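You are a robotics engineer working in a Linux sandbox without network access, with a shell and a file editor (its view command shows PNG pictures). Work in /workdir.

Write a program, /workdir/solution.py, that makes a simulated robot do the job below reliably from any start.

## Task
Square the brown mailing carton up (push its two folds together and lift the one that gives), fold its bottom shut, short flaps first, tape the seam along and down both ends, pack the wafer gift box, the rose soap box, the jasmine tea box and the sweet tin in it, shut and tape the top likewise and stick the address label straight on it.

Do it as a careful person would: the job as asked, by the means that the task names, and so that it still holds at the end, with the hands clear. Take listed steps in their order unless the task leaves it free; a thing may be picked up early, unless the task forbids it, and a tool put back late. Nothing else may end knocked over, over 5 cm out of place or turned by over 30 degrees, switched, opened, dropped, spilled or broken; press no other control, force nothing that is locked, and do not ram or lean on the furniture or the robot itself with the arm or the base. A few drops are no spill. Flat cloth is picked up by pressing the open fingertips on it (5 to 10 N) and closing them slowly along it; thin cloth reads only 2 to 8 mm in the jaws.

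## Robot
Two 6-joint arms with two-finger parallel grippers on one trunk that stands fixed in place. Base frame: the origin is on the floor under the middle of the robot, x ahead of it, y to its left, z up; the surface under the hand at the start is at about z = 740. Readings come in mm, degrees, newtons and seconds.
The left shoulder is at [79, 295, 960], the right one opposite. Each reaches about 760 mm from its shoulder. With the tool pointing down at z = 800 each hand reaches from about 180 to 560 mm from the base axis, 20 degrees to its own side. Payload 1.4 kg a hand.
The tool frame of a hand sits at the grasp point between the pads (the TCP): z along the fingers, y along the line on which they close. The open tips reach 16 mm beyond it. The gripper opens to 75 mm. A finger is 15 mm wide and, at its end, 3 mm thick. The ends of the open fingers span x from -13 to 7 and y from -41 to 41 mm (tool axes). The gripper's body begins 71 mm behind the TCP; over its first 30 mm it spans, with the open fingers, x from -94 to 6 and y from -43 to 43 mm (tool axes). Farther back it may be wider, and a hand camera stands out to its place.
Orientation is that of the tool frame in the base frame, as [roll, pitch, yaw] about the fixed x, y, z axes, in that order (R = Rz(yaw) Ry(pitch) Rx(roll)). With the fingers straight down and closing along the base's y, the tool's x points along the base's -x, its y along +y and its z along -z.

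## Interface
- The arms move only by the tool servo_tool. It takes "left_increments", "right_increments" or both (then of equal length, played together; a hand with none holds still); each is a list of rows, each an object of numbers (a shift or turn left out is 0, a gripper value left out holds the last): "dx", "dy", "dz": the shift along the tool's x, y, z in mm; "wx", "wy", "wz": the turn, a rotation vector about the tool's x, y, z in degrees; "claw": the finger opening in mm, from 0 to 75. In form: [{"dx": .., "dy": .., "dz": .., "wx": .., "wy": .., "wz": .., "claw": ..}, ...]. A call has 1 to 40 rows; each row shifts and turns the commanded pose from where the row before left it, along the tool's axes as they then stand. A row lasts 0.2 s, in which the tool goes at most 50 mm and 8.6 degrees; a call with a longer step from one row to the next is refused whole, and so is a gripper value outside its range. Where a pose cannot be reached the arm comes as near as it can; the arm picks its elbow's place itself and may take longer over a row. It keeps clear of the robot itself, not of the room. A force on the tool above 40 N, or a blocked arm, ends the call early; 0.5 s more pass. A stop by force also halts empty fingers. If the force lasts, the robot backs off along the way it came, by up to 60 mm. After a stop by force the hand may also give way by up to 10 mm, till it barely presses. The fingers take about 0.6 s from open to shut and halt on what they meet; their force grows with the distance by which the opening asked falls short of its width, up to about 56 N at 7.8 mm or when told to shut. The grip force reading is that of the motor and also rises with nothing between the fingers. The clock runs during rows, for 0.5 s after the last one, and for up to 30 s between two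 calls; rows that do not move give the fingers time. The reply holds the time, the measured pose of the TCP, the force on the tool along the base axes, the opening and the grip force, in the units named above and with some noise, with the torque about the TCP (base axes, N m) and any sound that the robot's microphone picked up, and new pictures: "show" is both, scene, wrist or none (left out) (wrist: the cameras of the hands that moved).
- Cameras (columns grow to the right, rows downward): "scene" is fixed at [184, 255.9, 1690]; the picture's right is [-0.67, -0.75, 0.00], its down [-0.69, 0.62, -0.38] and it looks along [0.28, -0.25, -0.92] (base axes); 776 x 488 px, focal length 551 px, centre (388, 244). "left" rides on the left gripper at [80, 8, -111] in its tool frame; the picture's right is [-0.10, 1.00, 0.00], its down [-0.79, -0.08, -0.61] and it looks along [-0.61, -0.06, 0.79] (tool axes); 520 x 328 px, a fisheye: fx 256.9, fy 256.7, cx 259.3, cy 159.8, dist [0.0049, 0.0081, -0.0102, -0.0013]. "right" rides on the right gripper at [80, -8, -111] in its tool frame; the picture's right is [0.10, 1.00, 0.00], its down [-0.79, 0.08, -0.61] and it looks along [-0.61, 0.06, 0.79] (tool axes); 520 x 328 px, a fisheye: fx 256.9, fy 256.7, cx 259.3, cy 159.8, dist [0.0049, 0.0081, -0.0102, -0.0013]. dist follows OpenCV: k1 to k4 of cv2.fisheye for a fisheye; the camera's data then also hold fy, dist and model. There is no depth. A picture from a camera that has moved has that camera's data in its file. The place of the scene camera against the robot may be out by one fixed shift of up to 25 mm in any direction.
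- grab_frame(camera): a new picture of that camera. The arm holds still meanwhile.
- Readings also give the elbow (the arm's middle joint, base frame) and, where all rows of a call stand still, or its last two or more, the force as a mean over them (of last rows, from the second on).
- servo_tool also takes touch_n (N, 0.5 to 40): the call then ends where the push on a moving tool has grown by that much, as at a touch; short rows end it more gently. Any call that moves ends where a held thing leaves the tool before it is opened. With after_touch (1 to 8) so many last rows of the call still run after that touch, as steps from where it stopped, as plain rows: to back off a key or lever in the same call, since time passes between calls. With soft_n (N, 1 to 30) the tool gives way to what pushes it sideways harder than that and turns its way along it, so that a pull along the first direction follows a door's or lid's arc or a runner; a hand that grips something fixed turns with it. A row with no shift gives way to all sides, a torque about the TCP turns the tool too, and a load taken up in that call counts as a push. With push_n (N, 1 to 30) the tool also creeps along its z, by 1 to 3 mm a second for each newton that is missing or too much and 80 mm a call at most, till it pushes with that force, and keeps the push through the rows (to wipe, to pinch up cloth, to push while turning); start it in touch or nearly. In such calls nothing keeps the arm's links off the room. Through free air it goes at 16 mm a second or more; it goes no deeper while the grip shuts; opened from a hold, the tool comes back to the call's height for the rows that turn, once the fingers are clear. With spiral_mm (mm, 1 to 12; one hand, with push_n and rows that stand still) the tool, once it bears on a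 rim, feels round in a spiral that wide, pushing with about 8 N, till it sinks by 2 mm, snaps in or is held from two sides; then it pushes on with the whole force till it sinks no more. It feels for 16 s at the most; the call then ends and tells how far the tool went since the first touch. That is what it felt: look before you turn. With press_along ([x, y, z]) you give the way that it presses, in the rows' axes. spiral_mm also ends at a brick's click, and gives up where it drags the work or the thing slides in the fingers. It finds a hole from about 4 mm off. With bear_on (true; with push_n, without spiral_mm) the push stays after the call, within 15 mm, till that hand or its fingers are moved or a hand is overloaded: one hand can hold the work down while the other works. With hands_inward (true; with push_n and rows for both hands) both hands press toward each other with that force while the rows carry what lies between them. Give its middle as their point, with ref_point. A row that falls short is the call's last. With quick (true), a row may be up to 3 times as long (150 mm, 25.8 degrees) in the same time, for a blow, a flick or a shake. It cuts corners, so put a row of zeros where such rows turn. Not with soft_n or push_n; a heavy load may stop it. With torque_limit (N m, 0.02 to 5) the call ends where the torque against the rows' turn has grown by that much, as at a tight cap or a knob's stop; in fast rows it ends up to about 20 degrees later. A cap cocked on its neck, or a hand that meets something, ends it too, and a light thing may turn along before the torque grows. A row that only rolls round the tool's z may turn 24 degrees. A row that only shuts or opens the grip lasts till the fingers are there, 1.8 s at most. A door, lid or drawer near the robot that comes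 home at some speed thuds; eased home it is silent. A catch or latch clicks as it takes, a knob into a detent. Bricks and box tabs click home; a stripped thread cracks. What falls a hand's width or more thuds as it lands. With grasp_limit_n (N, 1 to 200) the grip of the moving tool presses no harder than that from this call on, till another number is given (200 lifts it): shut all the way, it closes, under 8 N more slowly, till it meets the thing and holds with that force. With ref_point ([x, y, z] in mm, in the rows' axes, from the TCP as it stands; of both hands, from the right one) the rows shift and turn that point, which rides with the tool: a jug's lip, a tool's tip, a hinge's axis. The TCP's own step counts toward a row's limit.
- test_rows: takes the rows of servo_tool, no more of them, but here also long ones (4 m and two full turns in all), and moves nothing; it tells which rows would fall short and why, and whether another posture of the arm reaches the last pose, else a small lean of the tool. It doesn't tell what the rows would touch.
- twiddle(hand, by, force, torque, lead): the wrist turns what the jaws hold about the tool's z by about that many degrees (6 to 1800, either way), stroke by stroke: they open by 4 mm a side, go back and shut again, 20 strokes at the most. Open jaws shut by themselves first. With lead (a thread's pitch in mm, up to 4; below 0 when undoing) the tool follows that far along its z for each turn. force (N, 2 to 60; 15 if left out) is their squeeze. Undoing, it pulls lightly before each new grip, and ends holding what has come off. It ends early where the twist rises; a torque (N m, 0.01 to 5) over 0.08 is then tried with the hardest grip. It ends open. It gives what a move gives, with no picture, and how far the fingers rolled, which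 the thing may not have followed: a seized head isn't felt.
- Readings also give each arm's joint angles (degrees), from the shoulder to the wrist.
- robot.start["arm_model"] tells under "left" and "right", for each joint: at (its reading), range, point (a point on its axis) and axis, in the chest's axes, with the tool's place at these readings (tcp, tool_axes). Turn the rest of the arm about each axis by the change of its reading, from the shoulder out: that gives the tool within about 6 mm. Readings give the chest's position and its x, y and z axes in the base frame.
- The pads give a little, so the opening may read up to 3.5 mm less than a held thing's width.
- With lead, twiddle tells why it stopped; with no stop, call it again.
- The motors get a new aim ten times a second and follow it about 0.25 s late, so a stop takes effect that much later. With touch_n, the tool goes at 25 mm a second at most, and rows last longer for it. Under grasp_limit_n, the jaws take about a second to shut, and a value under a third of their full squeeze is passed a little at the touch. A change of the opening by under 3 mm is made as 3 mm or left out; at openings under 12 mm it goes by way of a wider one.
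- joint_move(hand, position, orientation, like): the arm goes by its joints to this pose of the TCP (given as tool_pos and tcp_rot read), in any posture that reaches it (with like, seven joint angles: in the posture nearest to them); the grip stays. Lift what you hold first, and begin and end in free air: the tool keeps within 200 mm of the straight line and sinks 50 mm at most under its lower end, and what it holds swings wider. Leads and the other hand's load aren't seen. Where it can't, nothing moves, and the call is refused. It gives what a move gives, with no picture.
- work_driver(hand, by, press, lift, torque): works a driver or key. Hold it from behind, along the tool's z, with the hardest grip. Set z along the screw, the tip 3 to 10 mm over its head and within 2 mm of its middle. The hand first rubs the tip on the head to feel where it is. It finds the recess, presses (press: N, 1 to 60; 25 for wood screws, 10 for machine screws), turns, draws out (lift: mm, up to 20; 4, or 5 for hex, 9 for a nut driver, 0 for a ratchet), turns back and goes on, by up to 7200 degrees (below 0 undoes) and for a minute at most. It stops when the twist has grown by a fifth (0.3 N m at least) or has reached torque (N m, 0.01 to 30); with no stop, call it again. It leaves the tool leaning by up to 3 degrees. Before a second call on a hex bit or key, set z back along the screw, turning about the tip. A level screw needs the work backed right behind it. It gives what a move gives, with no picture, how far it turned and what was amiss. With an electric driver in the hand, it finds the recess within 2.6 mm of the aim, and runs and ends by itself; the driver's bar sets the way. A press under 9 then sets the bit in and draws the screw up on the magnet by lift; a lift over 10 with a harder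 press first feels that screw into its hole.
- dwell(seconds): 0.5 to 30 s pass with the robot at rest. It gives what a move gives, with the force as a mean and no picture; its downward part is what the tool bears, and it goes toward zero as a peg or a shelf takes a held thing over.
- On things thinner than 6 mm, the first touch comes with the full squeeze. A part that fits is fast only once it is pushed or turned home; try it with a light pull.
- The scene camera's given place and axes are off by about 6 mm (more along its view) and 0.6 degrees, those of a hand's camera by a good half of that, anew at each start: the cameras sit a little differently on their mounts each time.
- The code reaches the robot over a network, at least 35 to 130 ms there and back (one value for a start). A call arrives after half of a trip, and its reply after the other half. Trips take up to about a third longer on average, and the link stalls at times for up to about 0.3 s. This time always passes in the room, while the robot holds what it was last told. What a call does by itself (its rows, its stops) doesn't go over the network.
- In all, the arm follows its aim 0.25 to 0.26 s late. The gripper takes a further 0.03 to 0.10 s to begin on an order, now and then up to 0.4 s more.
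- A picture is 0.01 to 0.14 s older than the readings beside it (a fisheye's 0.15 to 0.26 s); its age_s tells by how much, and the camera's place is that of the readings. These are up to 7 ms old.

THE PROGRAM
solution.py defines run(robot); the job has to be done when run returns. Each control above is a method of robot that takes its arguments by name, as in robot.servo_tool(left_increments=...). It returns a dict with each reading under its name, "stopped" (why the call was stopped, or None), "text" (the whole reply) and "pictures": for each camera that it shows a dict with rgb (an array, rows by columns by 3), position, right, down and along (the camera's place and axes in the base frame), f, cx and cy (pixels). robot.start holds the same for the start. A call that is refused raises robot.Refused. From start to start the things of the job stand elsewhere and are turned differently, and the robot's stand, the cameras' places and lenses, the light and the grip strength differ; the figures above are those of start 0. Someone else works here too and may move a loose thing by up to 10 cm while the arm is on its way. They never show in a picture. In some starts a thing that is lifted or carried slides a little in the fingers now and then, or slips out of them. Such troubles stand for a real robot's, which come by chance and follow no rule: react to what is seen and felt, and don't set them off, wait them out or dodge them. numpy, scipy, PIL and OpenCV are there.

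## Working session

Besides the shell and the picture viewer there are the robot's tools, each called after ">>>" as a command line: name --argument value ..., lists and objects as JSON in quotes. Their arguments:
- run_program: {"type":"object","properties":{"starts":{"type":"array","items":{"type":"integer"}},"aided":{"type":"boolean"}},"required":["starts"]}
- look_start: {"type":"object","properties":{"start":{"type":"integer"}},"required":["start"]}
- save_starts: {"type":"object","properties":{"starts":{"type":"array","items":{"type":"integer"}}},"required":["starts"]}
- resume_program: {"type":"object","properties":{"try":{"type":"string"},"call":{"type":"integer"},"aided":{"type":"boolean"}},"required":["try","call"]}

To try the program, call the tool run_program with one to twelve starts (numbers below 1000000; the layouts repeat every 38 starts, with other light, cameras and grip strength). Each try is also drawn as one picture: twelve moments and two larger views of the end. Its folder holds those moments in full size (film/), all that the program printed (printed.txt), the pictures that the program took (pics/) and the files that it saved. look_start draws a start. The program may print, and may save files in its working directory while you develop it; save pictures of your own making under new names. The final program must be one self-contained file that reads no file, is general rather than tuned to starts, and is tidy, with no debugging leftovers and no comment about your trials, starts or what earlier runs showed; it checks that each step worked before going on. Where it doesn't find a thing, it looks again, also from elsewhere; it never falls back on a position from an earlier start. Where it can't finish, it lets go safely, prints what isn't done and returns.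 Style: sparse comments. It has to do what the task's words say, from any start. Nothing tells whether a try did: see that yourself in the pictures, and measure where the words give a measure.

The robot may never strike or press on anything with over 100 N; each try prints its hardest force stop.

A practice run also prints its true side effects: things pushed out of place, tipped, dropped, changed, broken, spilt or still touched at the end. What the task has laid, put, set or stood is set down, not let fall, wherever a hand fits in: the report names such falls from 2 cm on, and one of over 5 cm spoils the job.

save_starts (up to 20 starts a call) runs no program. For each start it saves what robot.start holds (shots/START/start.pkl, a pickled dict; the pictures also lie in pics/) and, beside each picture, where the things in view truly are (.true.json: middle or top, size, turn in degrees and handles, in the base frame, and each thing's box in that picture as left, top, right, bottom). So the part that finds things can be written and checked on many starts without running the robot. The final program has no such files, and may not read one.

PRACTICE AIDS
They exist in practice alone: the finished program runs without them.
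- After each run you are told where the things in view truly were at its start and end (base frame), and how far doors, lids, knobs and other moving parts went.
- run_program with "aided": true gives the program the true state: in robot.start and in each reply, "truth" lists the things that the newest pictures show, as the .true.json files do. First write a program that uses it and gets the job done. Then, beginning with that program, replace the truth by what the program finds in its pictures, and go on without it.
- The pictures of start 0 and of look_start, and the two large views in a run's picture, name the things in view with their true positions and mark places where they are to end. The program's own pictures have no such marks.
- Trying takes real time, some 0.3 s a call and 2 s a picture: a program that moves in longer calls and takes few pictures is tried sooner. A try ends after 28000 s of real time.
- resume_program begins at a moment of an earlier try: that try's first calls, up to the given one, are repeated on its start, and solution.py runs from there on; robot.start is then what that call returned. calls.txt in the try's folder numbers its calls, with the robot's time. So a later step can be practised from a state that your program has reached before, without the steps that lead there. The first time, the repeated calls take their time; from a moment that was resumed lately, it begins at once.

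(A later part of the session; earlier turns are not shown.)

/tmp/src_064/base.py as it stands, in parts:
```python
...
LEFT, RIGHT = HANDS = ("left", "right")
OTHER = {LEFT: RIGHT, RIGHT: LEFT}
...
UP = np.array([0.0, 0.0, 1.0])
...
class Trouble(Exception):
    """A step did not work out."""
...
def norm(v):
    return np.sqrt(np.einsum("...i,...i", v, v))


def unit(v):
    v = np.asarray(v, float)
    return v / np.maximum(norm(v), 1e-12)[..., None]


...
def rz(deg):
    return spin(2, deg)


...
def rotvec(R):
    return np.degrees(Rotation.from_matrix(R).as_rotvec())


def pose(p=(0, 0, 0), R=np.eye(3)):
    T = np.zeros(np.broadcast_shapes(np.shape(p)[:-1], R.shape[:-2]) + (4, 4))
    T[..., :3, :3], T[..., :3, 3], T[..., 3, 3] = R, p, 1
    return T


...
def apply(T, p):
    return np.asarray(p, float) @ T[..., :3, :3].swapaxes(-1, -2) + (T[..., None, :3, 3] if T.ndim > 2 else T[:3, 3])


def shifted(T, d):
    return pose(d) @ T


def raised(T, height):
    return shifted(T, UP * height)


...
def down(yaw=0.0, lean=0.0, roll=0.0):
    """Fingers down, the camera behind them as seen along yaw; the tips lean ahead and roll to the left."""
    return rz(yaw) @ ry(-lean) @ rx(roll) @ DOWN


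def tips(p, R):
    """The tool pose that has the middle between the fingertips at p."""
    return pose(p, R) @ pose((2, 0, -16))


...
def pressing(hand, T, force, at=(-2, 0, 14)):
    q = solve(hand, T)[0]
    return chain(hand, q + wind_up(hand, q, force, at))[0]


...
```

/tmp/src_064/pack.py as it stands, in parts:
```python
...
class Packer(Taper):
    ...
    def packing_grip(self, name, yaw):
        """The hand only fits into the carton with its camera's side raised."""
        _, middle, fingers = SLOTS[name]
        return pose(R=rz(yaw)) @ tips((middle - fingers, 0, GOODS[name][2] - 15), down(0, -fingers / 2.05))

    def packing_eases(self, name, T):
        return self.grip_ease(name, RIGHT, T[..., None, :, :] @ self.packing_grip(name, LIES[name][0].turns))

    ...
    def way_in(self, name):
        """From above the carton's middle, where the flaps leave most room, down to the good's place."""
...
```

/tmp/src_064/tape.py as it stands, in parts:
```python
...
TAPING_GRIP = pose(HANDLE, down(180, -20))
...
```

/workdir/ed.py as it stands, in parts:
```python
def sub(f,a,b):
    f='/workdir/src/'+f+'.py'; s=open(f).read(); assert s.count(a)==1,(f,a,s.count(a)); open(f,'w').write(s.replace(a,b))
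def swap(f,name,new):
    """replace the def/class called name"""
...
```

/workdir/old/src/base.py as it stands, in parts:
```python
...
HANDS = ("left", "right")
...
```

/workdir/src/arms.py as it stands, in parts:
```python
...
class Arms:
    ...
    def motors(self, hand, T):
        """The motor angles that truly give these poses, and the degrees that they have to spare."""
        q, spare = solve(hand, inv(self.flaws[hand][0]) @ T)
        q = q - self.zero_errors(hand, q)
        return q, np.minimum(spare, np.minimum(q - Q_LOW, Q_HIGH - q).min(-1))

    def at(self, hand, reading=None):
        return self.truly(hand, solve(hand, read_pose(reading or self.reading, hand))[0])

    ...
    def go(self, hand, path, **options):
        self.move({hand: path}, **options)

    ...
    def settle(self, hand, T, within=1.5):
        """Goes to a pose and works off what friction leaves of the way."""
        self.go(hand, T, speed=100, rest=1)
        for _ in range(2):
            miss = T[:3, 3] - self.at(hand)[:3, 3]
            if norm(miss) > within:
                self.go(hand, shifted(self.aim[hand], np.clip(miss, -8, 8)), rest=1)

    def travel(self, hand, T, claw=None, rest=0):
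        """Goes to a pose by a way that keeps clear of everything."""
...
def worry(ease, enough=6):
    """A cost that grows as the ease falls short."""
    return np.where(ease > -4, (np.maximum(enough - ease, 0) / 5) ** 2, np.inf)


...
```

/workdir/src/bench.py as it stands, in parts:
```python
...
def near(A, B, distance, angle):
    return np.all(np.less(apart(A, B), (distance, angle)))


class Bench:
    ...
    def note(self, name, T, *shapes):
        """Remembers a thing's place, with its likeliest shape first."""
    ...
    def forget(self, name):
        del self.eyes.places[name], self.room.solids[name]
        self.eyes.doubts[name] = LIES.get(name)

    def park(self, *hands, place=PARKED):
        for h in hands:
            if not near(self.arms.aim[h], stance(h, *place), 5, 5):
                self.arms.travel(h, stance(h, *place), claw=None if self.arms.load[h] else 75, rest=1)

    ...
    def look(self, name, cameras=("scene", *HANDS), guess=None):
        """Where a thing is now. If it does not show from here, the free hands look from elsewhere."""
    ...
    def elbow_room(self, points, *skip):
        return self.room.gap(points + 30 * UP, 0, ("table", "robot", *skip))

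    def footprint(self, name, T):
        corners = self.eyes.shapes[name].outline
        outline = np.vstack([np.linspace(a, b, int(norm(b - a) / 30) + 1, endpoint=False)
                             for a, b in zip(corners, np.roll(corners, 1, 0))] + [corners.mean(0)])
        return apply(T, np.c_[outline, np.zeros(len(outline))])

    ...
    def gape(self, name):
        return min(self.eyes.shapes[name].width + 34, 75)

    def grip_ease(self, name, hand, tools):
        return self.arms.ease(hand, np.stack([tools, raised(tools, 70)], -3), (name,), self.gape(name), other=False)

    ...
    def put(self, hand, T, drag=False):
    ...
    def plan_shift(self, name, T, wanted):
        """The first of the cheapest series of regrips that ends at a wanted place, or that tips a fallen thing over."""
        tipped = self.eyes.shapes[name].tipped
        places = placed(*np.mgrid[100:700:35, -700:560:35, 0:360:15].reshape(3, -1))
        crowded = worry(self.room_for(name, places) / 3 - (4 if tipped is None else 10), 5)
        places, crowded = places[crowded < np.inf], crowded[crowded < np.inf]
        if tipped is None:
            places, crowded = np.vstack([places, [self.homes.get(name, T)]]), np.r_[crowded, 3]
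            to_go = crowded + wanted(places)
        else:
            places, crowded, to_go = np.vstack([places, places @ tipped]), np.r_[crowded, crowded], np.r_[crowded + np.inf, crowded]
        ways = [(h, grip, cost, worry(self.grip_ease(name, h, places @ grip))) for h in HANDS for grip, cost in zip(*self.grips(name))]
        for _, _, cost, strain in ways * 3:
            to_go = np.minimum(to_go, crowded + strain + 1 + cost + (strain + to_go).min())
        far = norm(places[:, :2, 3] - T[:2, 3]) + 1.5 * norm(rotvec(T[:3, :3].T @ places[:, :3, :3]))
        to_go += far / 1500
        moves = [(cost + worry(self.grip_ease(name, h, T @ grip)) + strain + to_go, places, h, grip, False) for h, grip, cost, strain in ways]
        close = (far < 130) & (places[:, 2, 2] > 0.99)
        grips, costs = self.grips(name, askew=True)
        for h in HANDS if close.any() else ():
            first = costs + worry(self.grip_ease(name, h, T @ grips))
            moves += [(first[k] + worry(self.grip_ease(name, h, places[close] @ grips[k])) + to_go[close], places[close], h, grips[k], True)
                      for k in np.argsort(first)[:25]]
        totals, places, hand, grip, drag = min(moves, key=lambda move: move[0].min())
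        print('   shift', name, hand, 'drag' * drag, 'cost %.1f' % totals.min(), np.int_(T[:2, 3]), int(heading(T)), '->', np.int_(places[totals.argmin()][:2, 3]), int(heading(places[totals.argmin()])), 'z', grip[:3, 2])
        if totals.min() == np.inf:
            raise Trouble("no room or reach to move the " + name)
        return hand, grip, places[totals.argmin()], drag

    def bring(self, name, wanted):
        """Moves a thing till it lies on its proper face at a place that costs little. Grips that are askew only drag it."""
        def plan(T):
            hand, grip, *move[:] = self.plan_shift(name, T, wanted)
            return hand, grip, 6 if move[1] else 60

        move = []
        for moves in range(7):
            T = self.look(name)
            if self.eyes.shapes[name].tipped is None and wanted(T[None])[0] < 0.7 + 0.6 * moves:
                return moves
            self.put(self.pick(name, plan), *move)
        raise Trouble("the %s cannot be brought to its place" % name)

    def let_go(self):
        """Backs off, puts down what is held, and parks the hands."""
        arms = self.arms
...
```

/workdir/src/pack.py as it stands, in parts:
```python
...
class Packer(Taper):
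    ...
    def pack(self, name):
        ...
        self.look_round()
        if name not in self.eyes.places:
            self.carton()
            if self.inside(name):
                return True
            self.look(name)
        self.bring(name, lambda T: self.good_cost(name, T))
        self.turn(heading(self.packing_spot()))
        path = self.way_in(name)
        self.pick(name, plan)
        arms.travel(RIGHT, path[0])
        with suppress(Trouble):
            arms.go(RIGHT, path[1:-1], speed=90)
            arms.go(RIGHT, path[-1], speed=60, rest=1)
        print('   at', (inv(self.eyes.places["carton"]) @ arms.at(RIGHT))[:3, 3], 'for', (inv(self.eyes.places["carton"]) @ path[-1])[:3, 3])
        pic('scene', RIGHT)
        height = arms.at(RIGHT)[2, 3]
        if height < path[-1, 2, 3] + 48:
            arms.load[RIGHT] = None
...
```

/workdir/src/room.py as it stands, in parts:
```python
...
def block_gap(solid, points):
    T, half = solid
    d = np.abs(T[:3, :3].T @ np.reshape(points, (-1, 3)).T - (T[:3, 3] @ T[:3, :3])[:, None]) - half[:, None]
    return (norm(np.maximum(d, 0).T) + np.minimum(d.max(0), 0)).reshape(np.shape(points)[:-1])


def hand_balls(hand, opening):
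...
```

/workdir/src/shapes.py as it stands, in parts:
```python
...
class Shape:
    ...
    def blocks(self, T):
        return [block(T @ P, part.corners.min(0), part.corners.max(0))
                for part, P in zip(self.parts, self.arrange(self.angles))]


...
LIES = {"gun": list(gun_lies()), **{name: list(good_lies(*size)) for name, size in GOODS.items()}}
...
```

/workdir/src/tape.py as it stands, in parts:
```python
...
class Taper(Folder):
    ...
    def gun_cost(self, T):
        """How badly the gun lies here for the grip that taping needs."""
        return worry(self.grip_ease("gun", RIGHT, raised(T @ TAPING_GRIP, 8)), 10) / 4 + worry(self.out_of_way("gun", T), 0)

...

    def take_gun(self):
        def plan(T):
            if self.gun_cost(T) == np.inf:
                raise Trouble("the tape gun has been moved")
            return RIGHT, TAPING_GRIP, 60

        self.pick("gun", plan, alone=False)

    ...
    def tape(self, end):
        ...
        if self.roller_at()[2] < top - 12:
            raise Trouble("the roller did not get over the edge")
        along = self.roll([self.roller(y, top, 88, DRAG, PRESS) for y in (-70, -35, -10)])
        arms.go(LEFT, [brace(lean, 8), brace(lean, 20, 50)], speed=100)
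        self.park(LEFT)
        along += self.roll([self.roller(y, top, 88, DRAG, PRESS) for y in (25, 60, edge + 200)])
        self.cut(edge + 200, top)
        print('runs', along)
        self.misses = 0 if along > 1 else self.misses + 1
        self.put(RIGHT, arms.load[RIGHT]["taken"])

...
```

```bash
cd /workdir && export OMP_NUM_THREADS=1; cat ed.py; sed -n 128,200p src/base.py; cat > /tmp/e.py <<'E'
from ed import *
sub('tape','along > 1 else','along > 2 else')
swap('bench','pick','''    def hover(self, name, hand, grip, opening=75):
        """Goes above a grip in a thing's frame, and tells whether the thing still lies as it did."""
        planned, shape = self.eyes.places[name], self.eyes.shapes[name]
        self.arms.travel(hand, raised(planned @ grip, 70), claw=opening, rest=1)
        return near(self.look(name, ("scene", hand)), planned, 20, 10) and self.eyes.shapes[name] is shape

    def pick(self, name, hand, grip):
        if not self.hover(name, hand, grip):
            return False
        arms, T, shape = self.arms, self.eyes.places[name], self.eyes.shapes[name]
        if not near(arms.aim[hand], T @ grip, 75, 11):
            arms.travel(hand, raised(T @ grip, 70))
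        arms.go(hand, raised(T @ grip, 42), claw=self.gape(name), speed=100)
        arms.settle(hand, T @ grip, 2.5)
        if near(arms.at(hand), T @ grip, 7, 6) and -5 < arms.grip(hand, 0, grasp_limit_n=shape.squeeze) - shape.width < 12:
            arms.load[hand] = dict(shape.load(grip), name=name, taken=T)
            self.homes.setdefault(name, T)
            self.forget(name)
        else:
            arms.grip(hand, 75)
        arms.go(hand, raised(T @ grip, 60), speed=100)
        return bool(arms.load[hand])
''')
swap('bench','put','''    def put(self, hand, T):
        arms, load = self.arms, self.arms.load[hand]
        name, goal = load["name"], T @ load["grip"]
        arms.travel(hand, raised(goal, 60))
        arms.settle(hand, raised(goal, 14), 4)
        arms.load[hand] = None
        arms.go(hand, raised(arms.aim[hand], -15), speed=50, rest=1)
        arms.grip(hand, self.gape(name))
        if T[2, 2] > 0.99:
            self.note(name, T, self.eyes.shapes[name])
            return arms.go(hand, raised(goal, 70), speed=150)
        clear = goal @ pose(-45 * UP)
        arms.go(hand, [clear, raised(clear, 110)], speed=80)
        self.park(hand)

    def drag(self, name, hand, touch, goal):
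        if self.hover(name, hand, touch, 24):
            T = self.eyes.places[name]
            way = (goal - T)[:3, 3]
            self.arms.go(hand, [raised(T @ touch, 8), pressing(hand, T @ touch, -4 * UP)], speed=80, rest=1)
            self.arms.go(hand, [pressing(hand, shifted(T @ touch, s * way), 1.5 * unit(way) - 4 * UP) for s in (0, 0.5, 1)], speed=60)
            self.arms.go(hand, [shifted(T @ touch, way + z * UP) for z in (0, 70)], speed=100)
            self.note(name, shifted(T, way))
''')
swap('bench','grips','''    def grips(self, name):
        """Grips in the thing's frame that keep clear of it, with what speaks against each."""
        shape = self.eyes.shapes[name]
        hold, turn, lean = np.array(list(product(range(len(shape.holds)), shape.turns, (-15, 0, 12, 25, 38, 50)))).T
        grips = pose(R=rz(turn * (hold > 0))) @ tips(np.array(shape.holds)[hold], down(turn * (hold == 0), lean))
        balls = hand_balls(RIGHT, self.gape(name))
        clear = np.min([block_gap(b, apply(grips, balls[:, :3])) - balls[:, 3] for b in shape.blocks(pose())], (0, -1)) > -3
        return zip(grips[clear], (0.3 * hold + np.abs(lean - 12) / 200)[clear])

    def drags(self, name, T, places, to_go):
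        """Ways to draw a thing to a place near by, with the fingertips pressed on its top."""
        corners = self.eyes.shapes[name].corners
        top = corners[corners[:, 2] > corners[:, 2].max() - 1].mean(0)
        close = (norm((places - T)[:, :3, 3]) < 130) & (norm(rotvec(T[:3, :3].T @ places[:, :3, :3])) < 8)
        for hand, yaw, lean in product(HANDS if close.any() else (), range(0, 360, 15), (25, 40, 55)):
            touch = tips(top, down(yaw, lean))
            if self.arms.motors(hand, T @ touch)[1] > 0:
                ways = np.stack([pose(P[..., :3, 3], T[:3, :3]) for P in np.linspace(T, places[close], 3)], 1)
                room = self.elbow_room(self.footprint(name, ways[:, 1]), name) - 8
                ease = self.arms.ease(hand, np.hstack([ways, raised(ways, 70)]) @ touch, [name], 24, other=False)
                yield 2 + worry(np.minimum(ease, room)) + to_go[close], places[close], hand, touch, True
''')
sub('bench','in zip(*self.grips(name))]','in self.grips(name)]')
s=open('src/bench.py').read(); a=s.index('        far = norm(places[:, :2, 3]'); b=s.index('        totals, places, hand, grip, drag =')
s=s[:a]+'''        to_go += norm(places[:, :2, 3] - T[:2, 3]) / 1500 + norm(rotvec(T[:3, :3].T @ places[:, :3, :3])) / 1000
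        moves = [(cost + worry(self.grip_ease(name, h, T @ grip)) + strain + to_go, places, h, grip, False) for h, grip, cost, strain in ways]
        moves += self.drags(name, T, places, to_go)
'''+s[b:]; open('src/bench.py','w').write(s)
swap('bench','bring','''    def bring(self, name, wanted):
        """Moves a thing till it lies on its proper face at a place that costs little, and counts the moves."""
        moves = 0
        for _ in range(9):
            T = self.look(name)
            if self.eyes.shapes[name].tipped is None and wanted(T[None])[0] < 0.7 + 0.6 * moves:
                return moves
            hand, grip, goal, dragged = self.plan_shift(name, T, wanted)
            self.park(OTHER[hand])
            if dragged:
                self.drag(name, hand, grip, goal)
            elif self.pick(name, hand, grip):
                self.put(hand, goal)
                moves += 1
        raise Trouble("the %s cannot be brought to its place" % name)
''')
swap('tape','take_gun','''    def take_gun(self):
        for _ in range(4):
            if self.eyes.shapes["gun"].tipped is None and self.gun_cost(self.eyes.places["gun"]) < np.inf:
                if self.pick("gun", RIGHT, TAPING_GRIP):
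                    return
        raise Trouble("the tape gun cannot be taken where it lies")
''')
sub('pack','''        def plan(T):
            eases = self.packing_eases(name, T)
            if eases.max() < -4:
                raise Trouble("the %s has been moved" % name)
            return RIGHT, self.packing_grip(name, LIES[name][0].turns[eases.argmax()]), 60

''','')
sub('pack','''        path = self.way_in(name)
        self.pick(name, plan)
''','''        path, eases = self.way_in(name), self.packing_eases(name, self.eyes.places[name])
        if eases.max() < -4 or not self.pick(name, RIGHT, self.packing_grip(name, LIES[name][0].turns[eases.argmax()])):
            return False
''')
sub('dbg','limit=4','limit=7')
E
python3 - < /tmp/e.py; python3 xb.py; time FAST=1 sh dall.sh 7 16 15 21 33 2
```

```text
def sub(f,a,b):
    f='/workdir/src/'+f+'.py'; s=open(f).read(); assert s.count(a)==1,(f,a,s.count(a)); open(f,'w').write(s.replace(a,b))
def swap(f,name,new):
    """replace the def/class called name"""
    import re
    f='/workdir/src/'+f+'.py'; L=open(f).read().split('\n')
    I=[i for i,l in enumerate(L) if re.match(r' {0,4}(def|class) %s\b'%name,l)]; assert len(I)==1,(name,I); i=I[0]
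    ind=len(L[i])-len(L[i].lstrip()); k=i+1
    while k<len(L) and (not L[k].strip() or len(L[k])-len(L[k].lstrip())>ind): k+=1
    while not L[k-1].strip(): k-=1
    L[i:k]=new.strip('\n').split('\n') if new else []; open(f,'w').write('\n'.join(L))
def axes(z, x):
    """Tool axes with the fingers along z and the camera's side as near to x as may be."""
    z = unit(z)
    x = unit(np.asarray(x, float) - z * np.dot(x, z))
    return np.column_stack([x, np.cross(z, x), z])


def down(yaw=0.0, lean=0.0, roll=0.0):
    """Fingers down, the camera behind them as seen along yaw; the tips lean ahead and roll to the left."""
    return rz(yaw) @ ry(-lean) @ rx(roll) @ DOWN


def tips(p, R):
    """The tool pose that has the middle between the fingertips at p."""
    return pose(p, R) @ pose((2, 0, -16))


# ---------------------------------------------------------------- arm model

UPPER, FORE, WRIST = 264.0, float(np.hypot(245, 60)), 74.0
FORE_BEND = atan(60, 245)
TOOL = vec(44, 0, 166.3)
Q_LOW = vec(-147, -87, 22, -87, 3, -116)
Q_HIGH = vec(147, 117, 174, 87, 177, 116)
STIFFNESS = vec(80, 80, 80, 10, 10, 10) * 1000 * np.pi / 180


def chain(hand, q):
    """Tool pose, and the place and axis of each joint."""
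    q1, q2, q3, q4, q5, q6 = np.moveaxis(np.asarray(q, float), -1, 0)
    R1 = rz(q1)
    base = vec(60, 300 * SIDE[hand], 960) + 0 * R1[..., 0]
    shoulder = base + 20 * R1[..., 0]
    elbow = shoulder + UPPER * (R1 @ ry(q2))[..., 2]
    wrist = elbow + FORE * (R1 @ ry(q2 + q3 - FORE_BEND))[..., 2]
    R4 = R1 @ ry(q2 + q3 + q4 - 180)
    cross = wrist - WRIST * R4[..., 2]
    R = R4 @ rx(90 - q5) @ rz(-q6) @ DOWN
    places = np.stack([base, shoulder, elbow, wrist, cross, cross], -2)
    turns = np.stack([R1[..., 2], R1[..., 1], R1[..., 1], R1[..., 1], -R4[..., 0], R[..., 2]], -2)
    return pose(cross + R @ TOOL, R), places, turns


def solve(hand, T):
    """Joint angles for poses, and by how many degrees they stay inside their ranges."""
    T = np.asarray(T)
    R = T[..., :3, :3]
    x, y, z = np.moveaxis(T[..., :3, 3] - R @ TOOL - vec(60, 300 * SIDE[hand], 960), -1, 0)
    q1 = atan(y, x)
    M = rz(-q1) @ R @ DOWN
    roll = np.degrees(np.arcsin(np.clip(-M[..., 1, 2], -1, 1)))
    pitch = wrap(atan(M[..., 0, 2], M[..., 2, 2]) + 60) - 60
    r, z = np.hypot(x, y) - 20 + WRIST * sin(pitch), z + WRIST * cos(pitch)
    reach = np.hypot(r, z)
    bend = np.degrees(np.arccos(np.clip((reach ** 2 - UPPER ** 2 - FORE ** 2) / (2 * UPPER * FORE), -1, cos(10))))
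    q2 = atan(r, z) - atan(FORE * sin(bend), UPPER + FORE * cos(bend))
    q3 = bend + FORE_BEND
    q = np.stack([q1, q2, q3, pitch + 180 - q2 - q3, 90 - roll, -atan(M[..., 1, 0], M[..., 1, 1])], -1)
    return q, np.minimum(np.minimum(q - Q_LOW, Q_HIGH - q).min(-1), (UPPER + FORE - 3 - reach) * 0.7)


def wind_up(hand, q, force, at):
    """How far the soft joints must be led for the tool to exert a force at one of its points."""
    T, places, turns = chain(hand, q)
    point = T[..., :3, 3] + T[..., :3, :3] @ np.asarray(at, float)
    return (turns * np.cross(point[..., None, :] - places, np.asarray(force, float))).sum(-1) / STIFFNESS


def pressing(hand, T, force, at=(-2, 0, 14)):
    q = solve(hand, T)[0]
    return chain(hand, q + wind_up(hand, q, force, at))[0]


2 spot [410. -50.] steps 1 | KeyError: "local variable ''shape' |
7 spot [410. -60.] steps 1 | KeyError: "local variable ''shape' |
15 spot [430. -50.] steps 1 | KeyError: "local variable ''shape' |
16 spot [410. -50.] steps 1 | KeyError: "local variable ''shape' |
21 spot [410. -50.] steps 1 | KeyError: "local variable ''shape' |
33 spot [420. -70.] steps 4 |   get at the folds -3.5 {'left': ( |  ease left -3: spare 53 at 2 [-26 46 102 12 123 -31]; feeder -6 at [ 0 | KeyError: "local variable ''shape' |
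real	0m5.955s
user	0m10.137s
sys	0m0.951s
```

```bash
cd /workdir && cat dry.py && cat dall.sh && wc -l src/*.py
```

```text
import sys,pickle,io,json,re,numpy as np
FAST=__import__('os').environ.get('FAST')
LAY=pickle.load(open('layouts.pkl','rb'))
src=open('solution.py').read().replace("_out=open('out.txt','w')","import io; _out=io.StringIO()").replace("pickle.dump(P.log,open('log.pkl','wb'))","pass")
for a in('flat - span() < 21','abs(tip(LEFT)[2] - 7) > 13 or proud > 7','self.roller_at()[2] < top - 12'): src=src.replace(a,'False')
src=src.replace('edge = self.roller_at()[1] + 4','edge = wall + 4')
src=re.sub(r'angle = max\(atan\(tip.*','angle = aim',src)
src=src.replace('tip(RIGHT)[0] + offset','-5')
def dry(s,spot=None):
    ns={}; exec(compile(src,'solution.py','exec'),ns); lay=dict(LAY[s%38]); table=lay.pop('table')
    class Fake:
        Refused=type('Refused',(Exception,),{})
        def __init__(f):
            f.start=dict(pickle.load(open(f'shots/{s%38}/start.pkl','rb')))
            if ns['STATE']: f.start=pickle.loads(ns['base64'].b64decode(ns['STATE']))['reading']
            f.o=dict(f.start,stopped=None,text='',pictures={},heard='rip '*9+'snap'); f.T={h:ns['read_pose'](f.o,h) for h in('left','right')}
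        def servo_tool(f,**k):
            for h in f.T:
                rows=k.get(h+'_increments',[]); worst=99
                for r in rows:
                    d=[r['dx'],r['dy'],r['dz']]; w=[r['wx'],r['wy'],r['wz']]
                    assert np.linalg.norm(d)<=50 and np.linalg.norm(w)<=8.6,(d,w)
                    f.T[h]=f.T[h]@ns['pose'](d,ns['turned'](w)); worst=min(worst,ns['solve'](h,f.T[h])[1])
                    if 'claw' in r:
                        fr=sys._getframe(); wd=0
                        while fr and not wd: wd=fr.f_locals['shape'].width if fr.f_code.co_name=='pick' else 0; fr=fr.f_back
                        f.o[h+'_opening']=r['claw'] or wd or 3
                if rows: n=len(rows)
                if worst<-1: ns['print']('DRY out of reach',h,round(worst,1),len(ns['P'].log))
                f.o[h+'_tool_pos']=f.T[h][:3,3]; f.o[h+'_tcp_rot']=ns['Rotation'].from_matrix(f.T[h][:3,:3]).as_euler('xyz',degrees=True)
            f.o['t']=round(f.o['t']+n*.2+.6,1)
            return dict(f.o)
        def grab_frame(f,**k): return dict(f.o)
        dwell=test_rows=grab_frame
    def stock(j,r): j.eyes.places.update(lay); j.eyes.table=table
    ns['Bench'].take_stock=stock
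    ns['Bench'].glance=lambda j,n,c=0,guess=None:dict(T=j.eyes.places[n],angles=j.eyes.shapes[n].angles,share=1,count=100)
    ns['Labeller'].label_hold=lambda j,s:(s,(0,0,0)); ns['Labeller'].label_near=lambda j,L:np.zeros(3) if j.label_pressed or L[2,3]<830 else None
    ns['Packer'].inside=lambda j,n:True
    tp=ns['Taper'].tape
    def tape(j,end): tp(j,end); j.strips=getattr(j,'strips',0)+1
    ns['Taper'].tape=tape; ns['Taper'].taped=lambda j,end:(True,True,j.strips%2==0)
    ns['steps'].__defaults__=(99,1)
    if FAST:
        def travel(a,h,T,skip=(),margin=22,claw=None,rest=0):
            if a.motors(h,T)[1]<-4: raise ns['Trouble']('unreachable')
            f=a.robot.r; a.sent[h]=f.T[h]=a.command(h,T); a.go(h,T,claw=claw)
        ns['Arms'].travel=travel
    if spot: ns['Folder'].find_spot=lambda j:setattr(j,'spot',ns['placed'](*spot))
    if 'DRY' in ns: ns['DRY'](ns)
    ns['run'](Fake()); j=ns['P'].job
    return ns['_out'].getvalue()+'spot %s'%(None if j.spot is None else j.spot[:2,3])
if __name__=='__main__':
    if len(sys.argv)==2:
        t=dry(int(sys.argv[1])).split('\n')
        print('\n'.join(l[:200] for l in t if not l.startswith(('#','      gun')))); print([l for l in t if l.startswith('#')][-1:])
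    else:
        for s in sys.argv[2:]:
            t=dry(int(s)).split('\n')
            print(s,t[-1],'steps',sum(l.startswith('===') and ' done ' in l for l in t),'|',*dict.fromkeys([re.sub(r'\s+',' ',l).replace('chose','')[:70 if 'ease' in l or 'TR' in l or 'shift' in l else 34]+' |' for l in t if re.search(r'^DRY|TROUBLE|Error|^      ease \w+ -|shift.*cost ([5-9]|\d\d|inf)|chose [a-z ]+ (-|[01]\.)',l) and 'chose fetch' not in l]),flush=True)
export OMP_NUM_THREADS=1; cd /workdir
L=${@:-$(seq 0 37)}; A=$(echo $L | tr ' ' '\n' | awk 'NR%2'); B=$(echo $L | tr ' ' '\n' | awk '!(NR%2)')
python3 dry.py s $A > /tmp/d1.txt 2>&1 & python3 dry.py s $B > /tmp/d2.txt 2>&1; wait; sort -n /tmp/d1.txt /tmp/d2.txt
   174 src/arms.py
   203 src/base.py
   255 src/bench.py
   220 src/cam.py
   438 src/carton.py
   111 src/dbg.py
   155 src/eyes.py
    56 src/job.py
   134 src/label.py
    73 src/pack.py
   102 src/room.py
   137 src/shapes.py
   147 src/tape.py
    51 src/truth.py
     1 src/x.py
  2257 total
```

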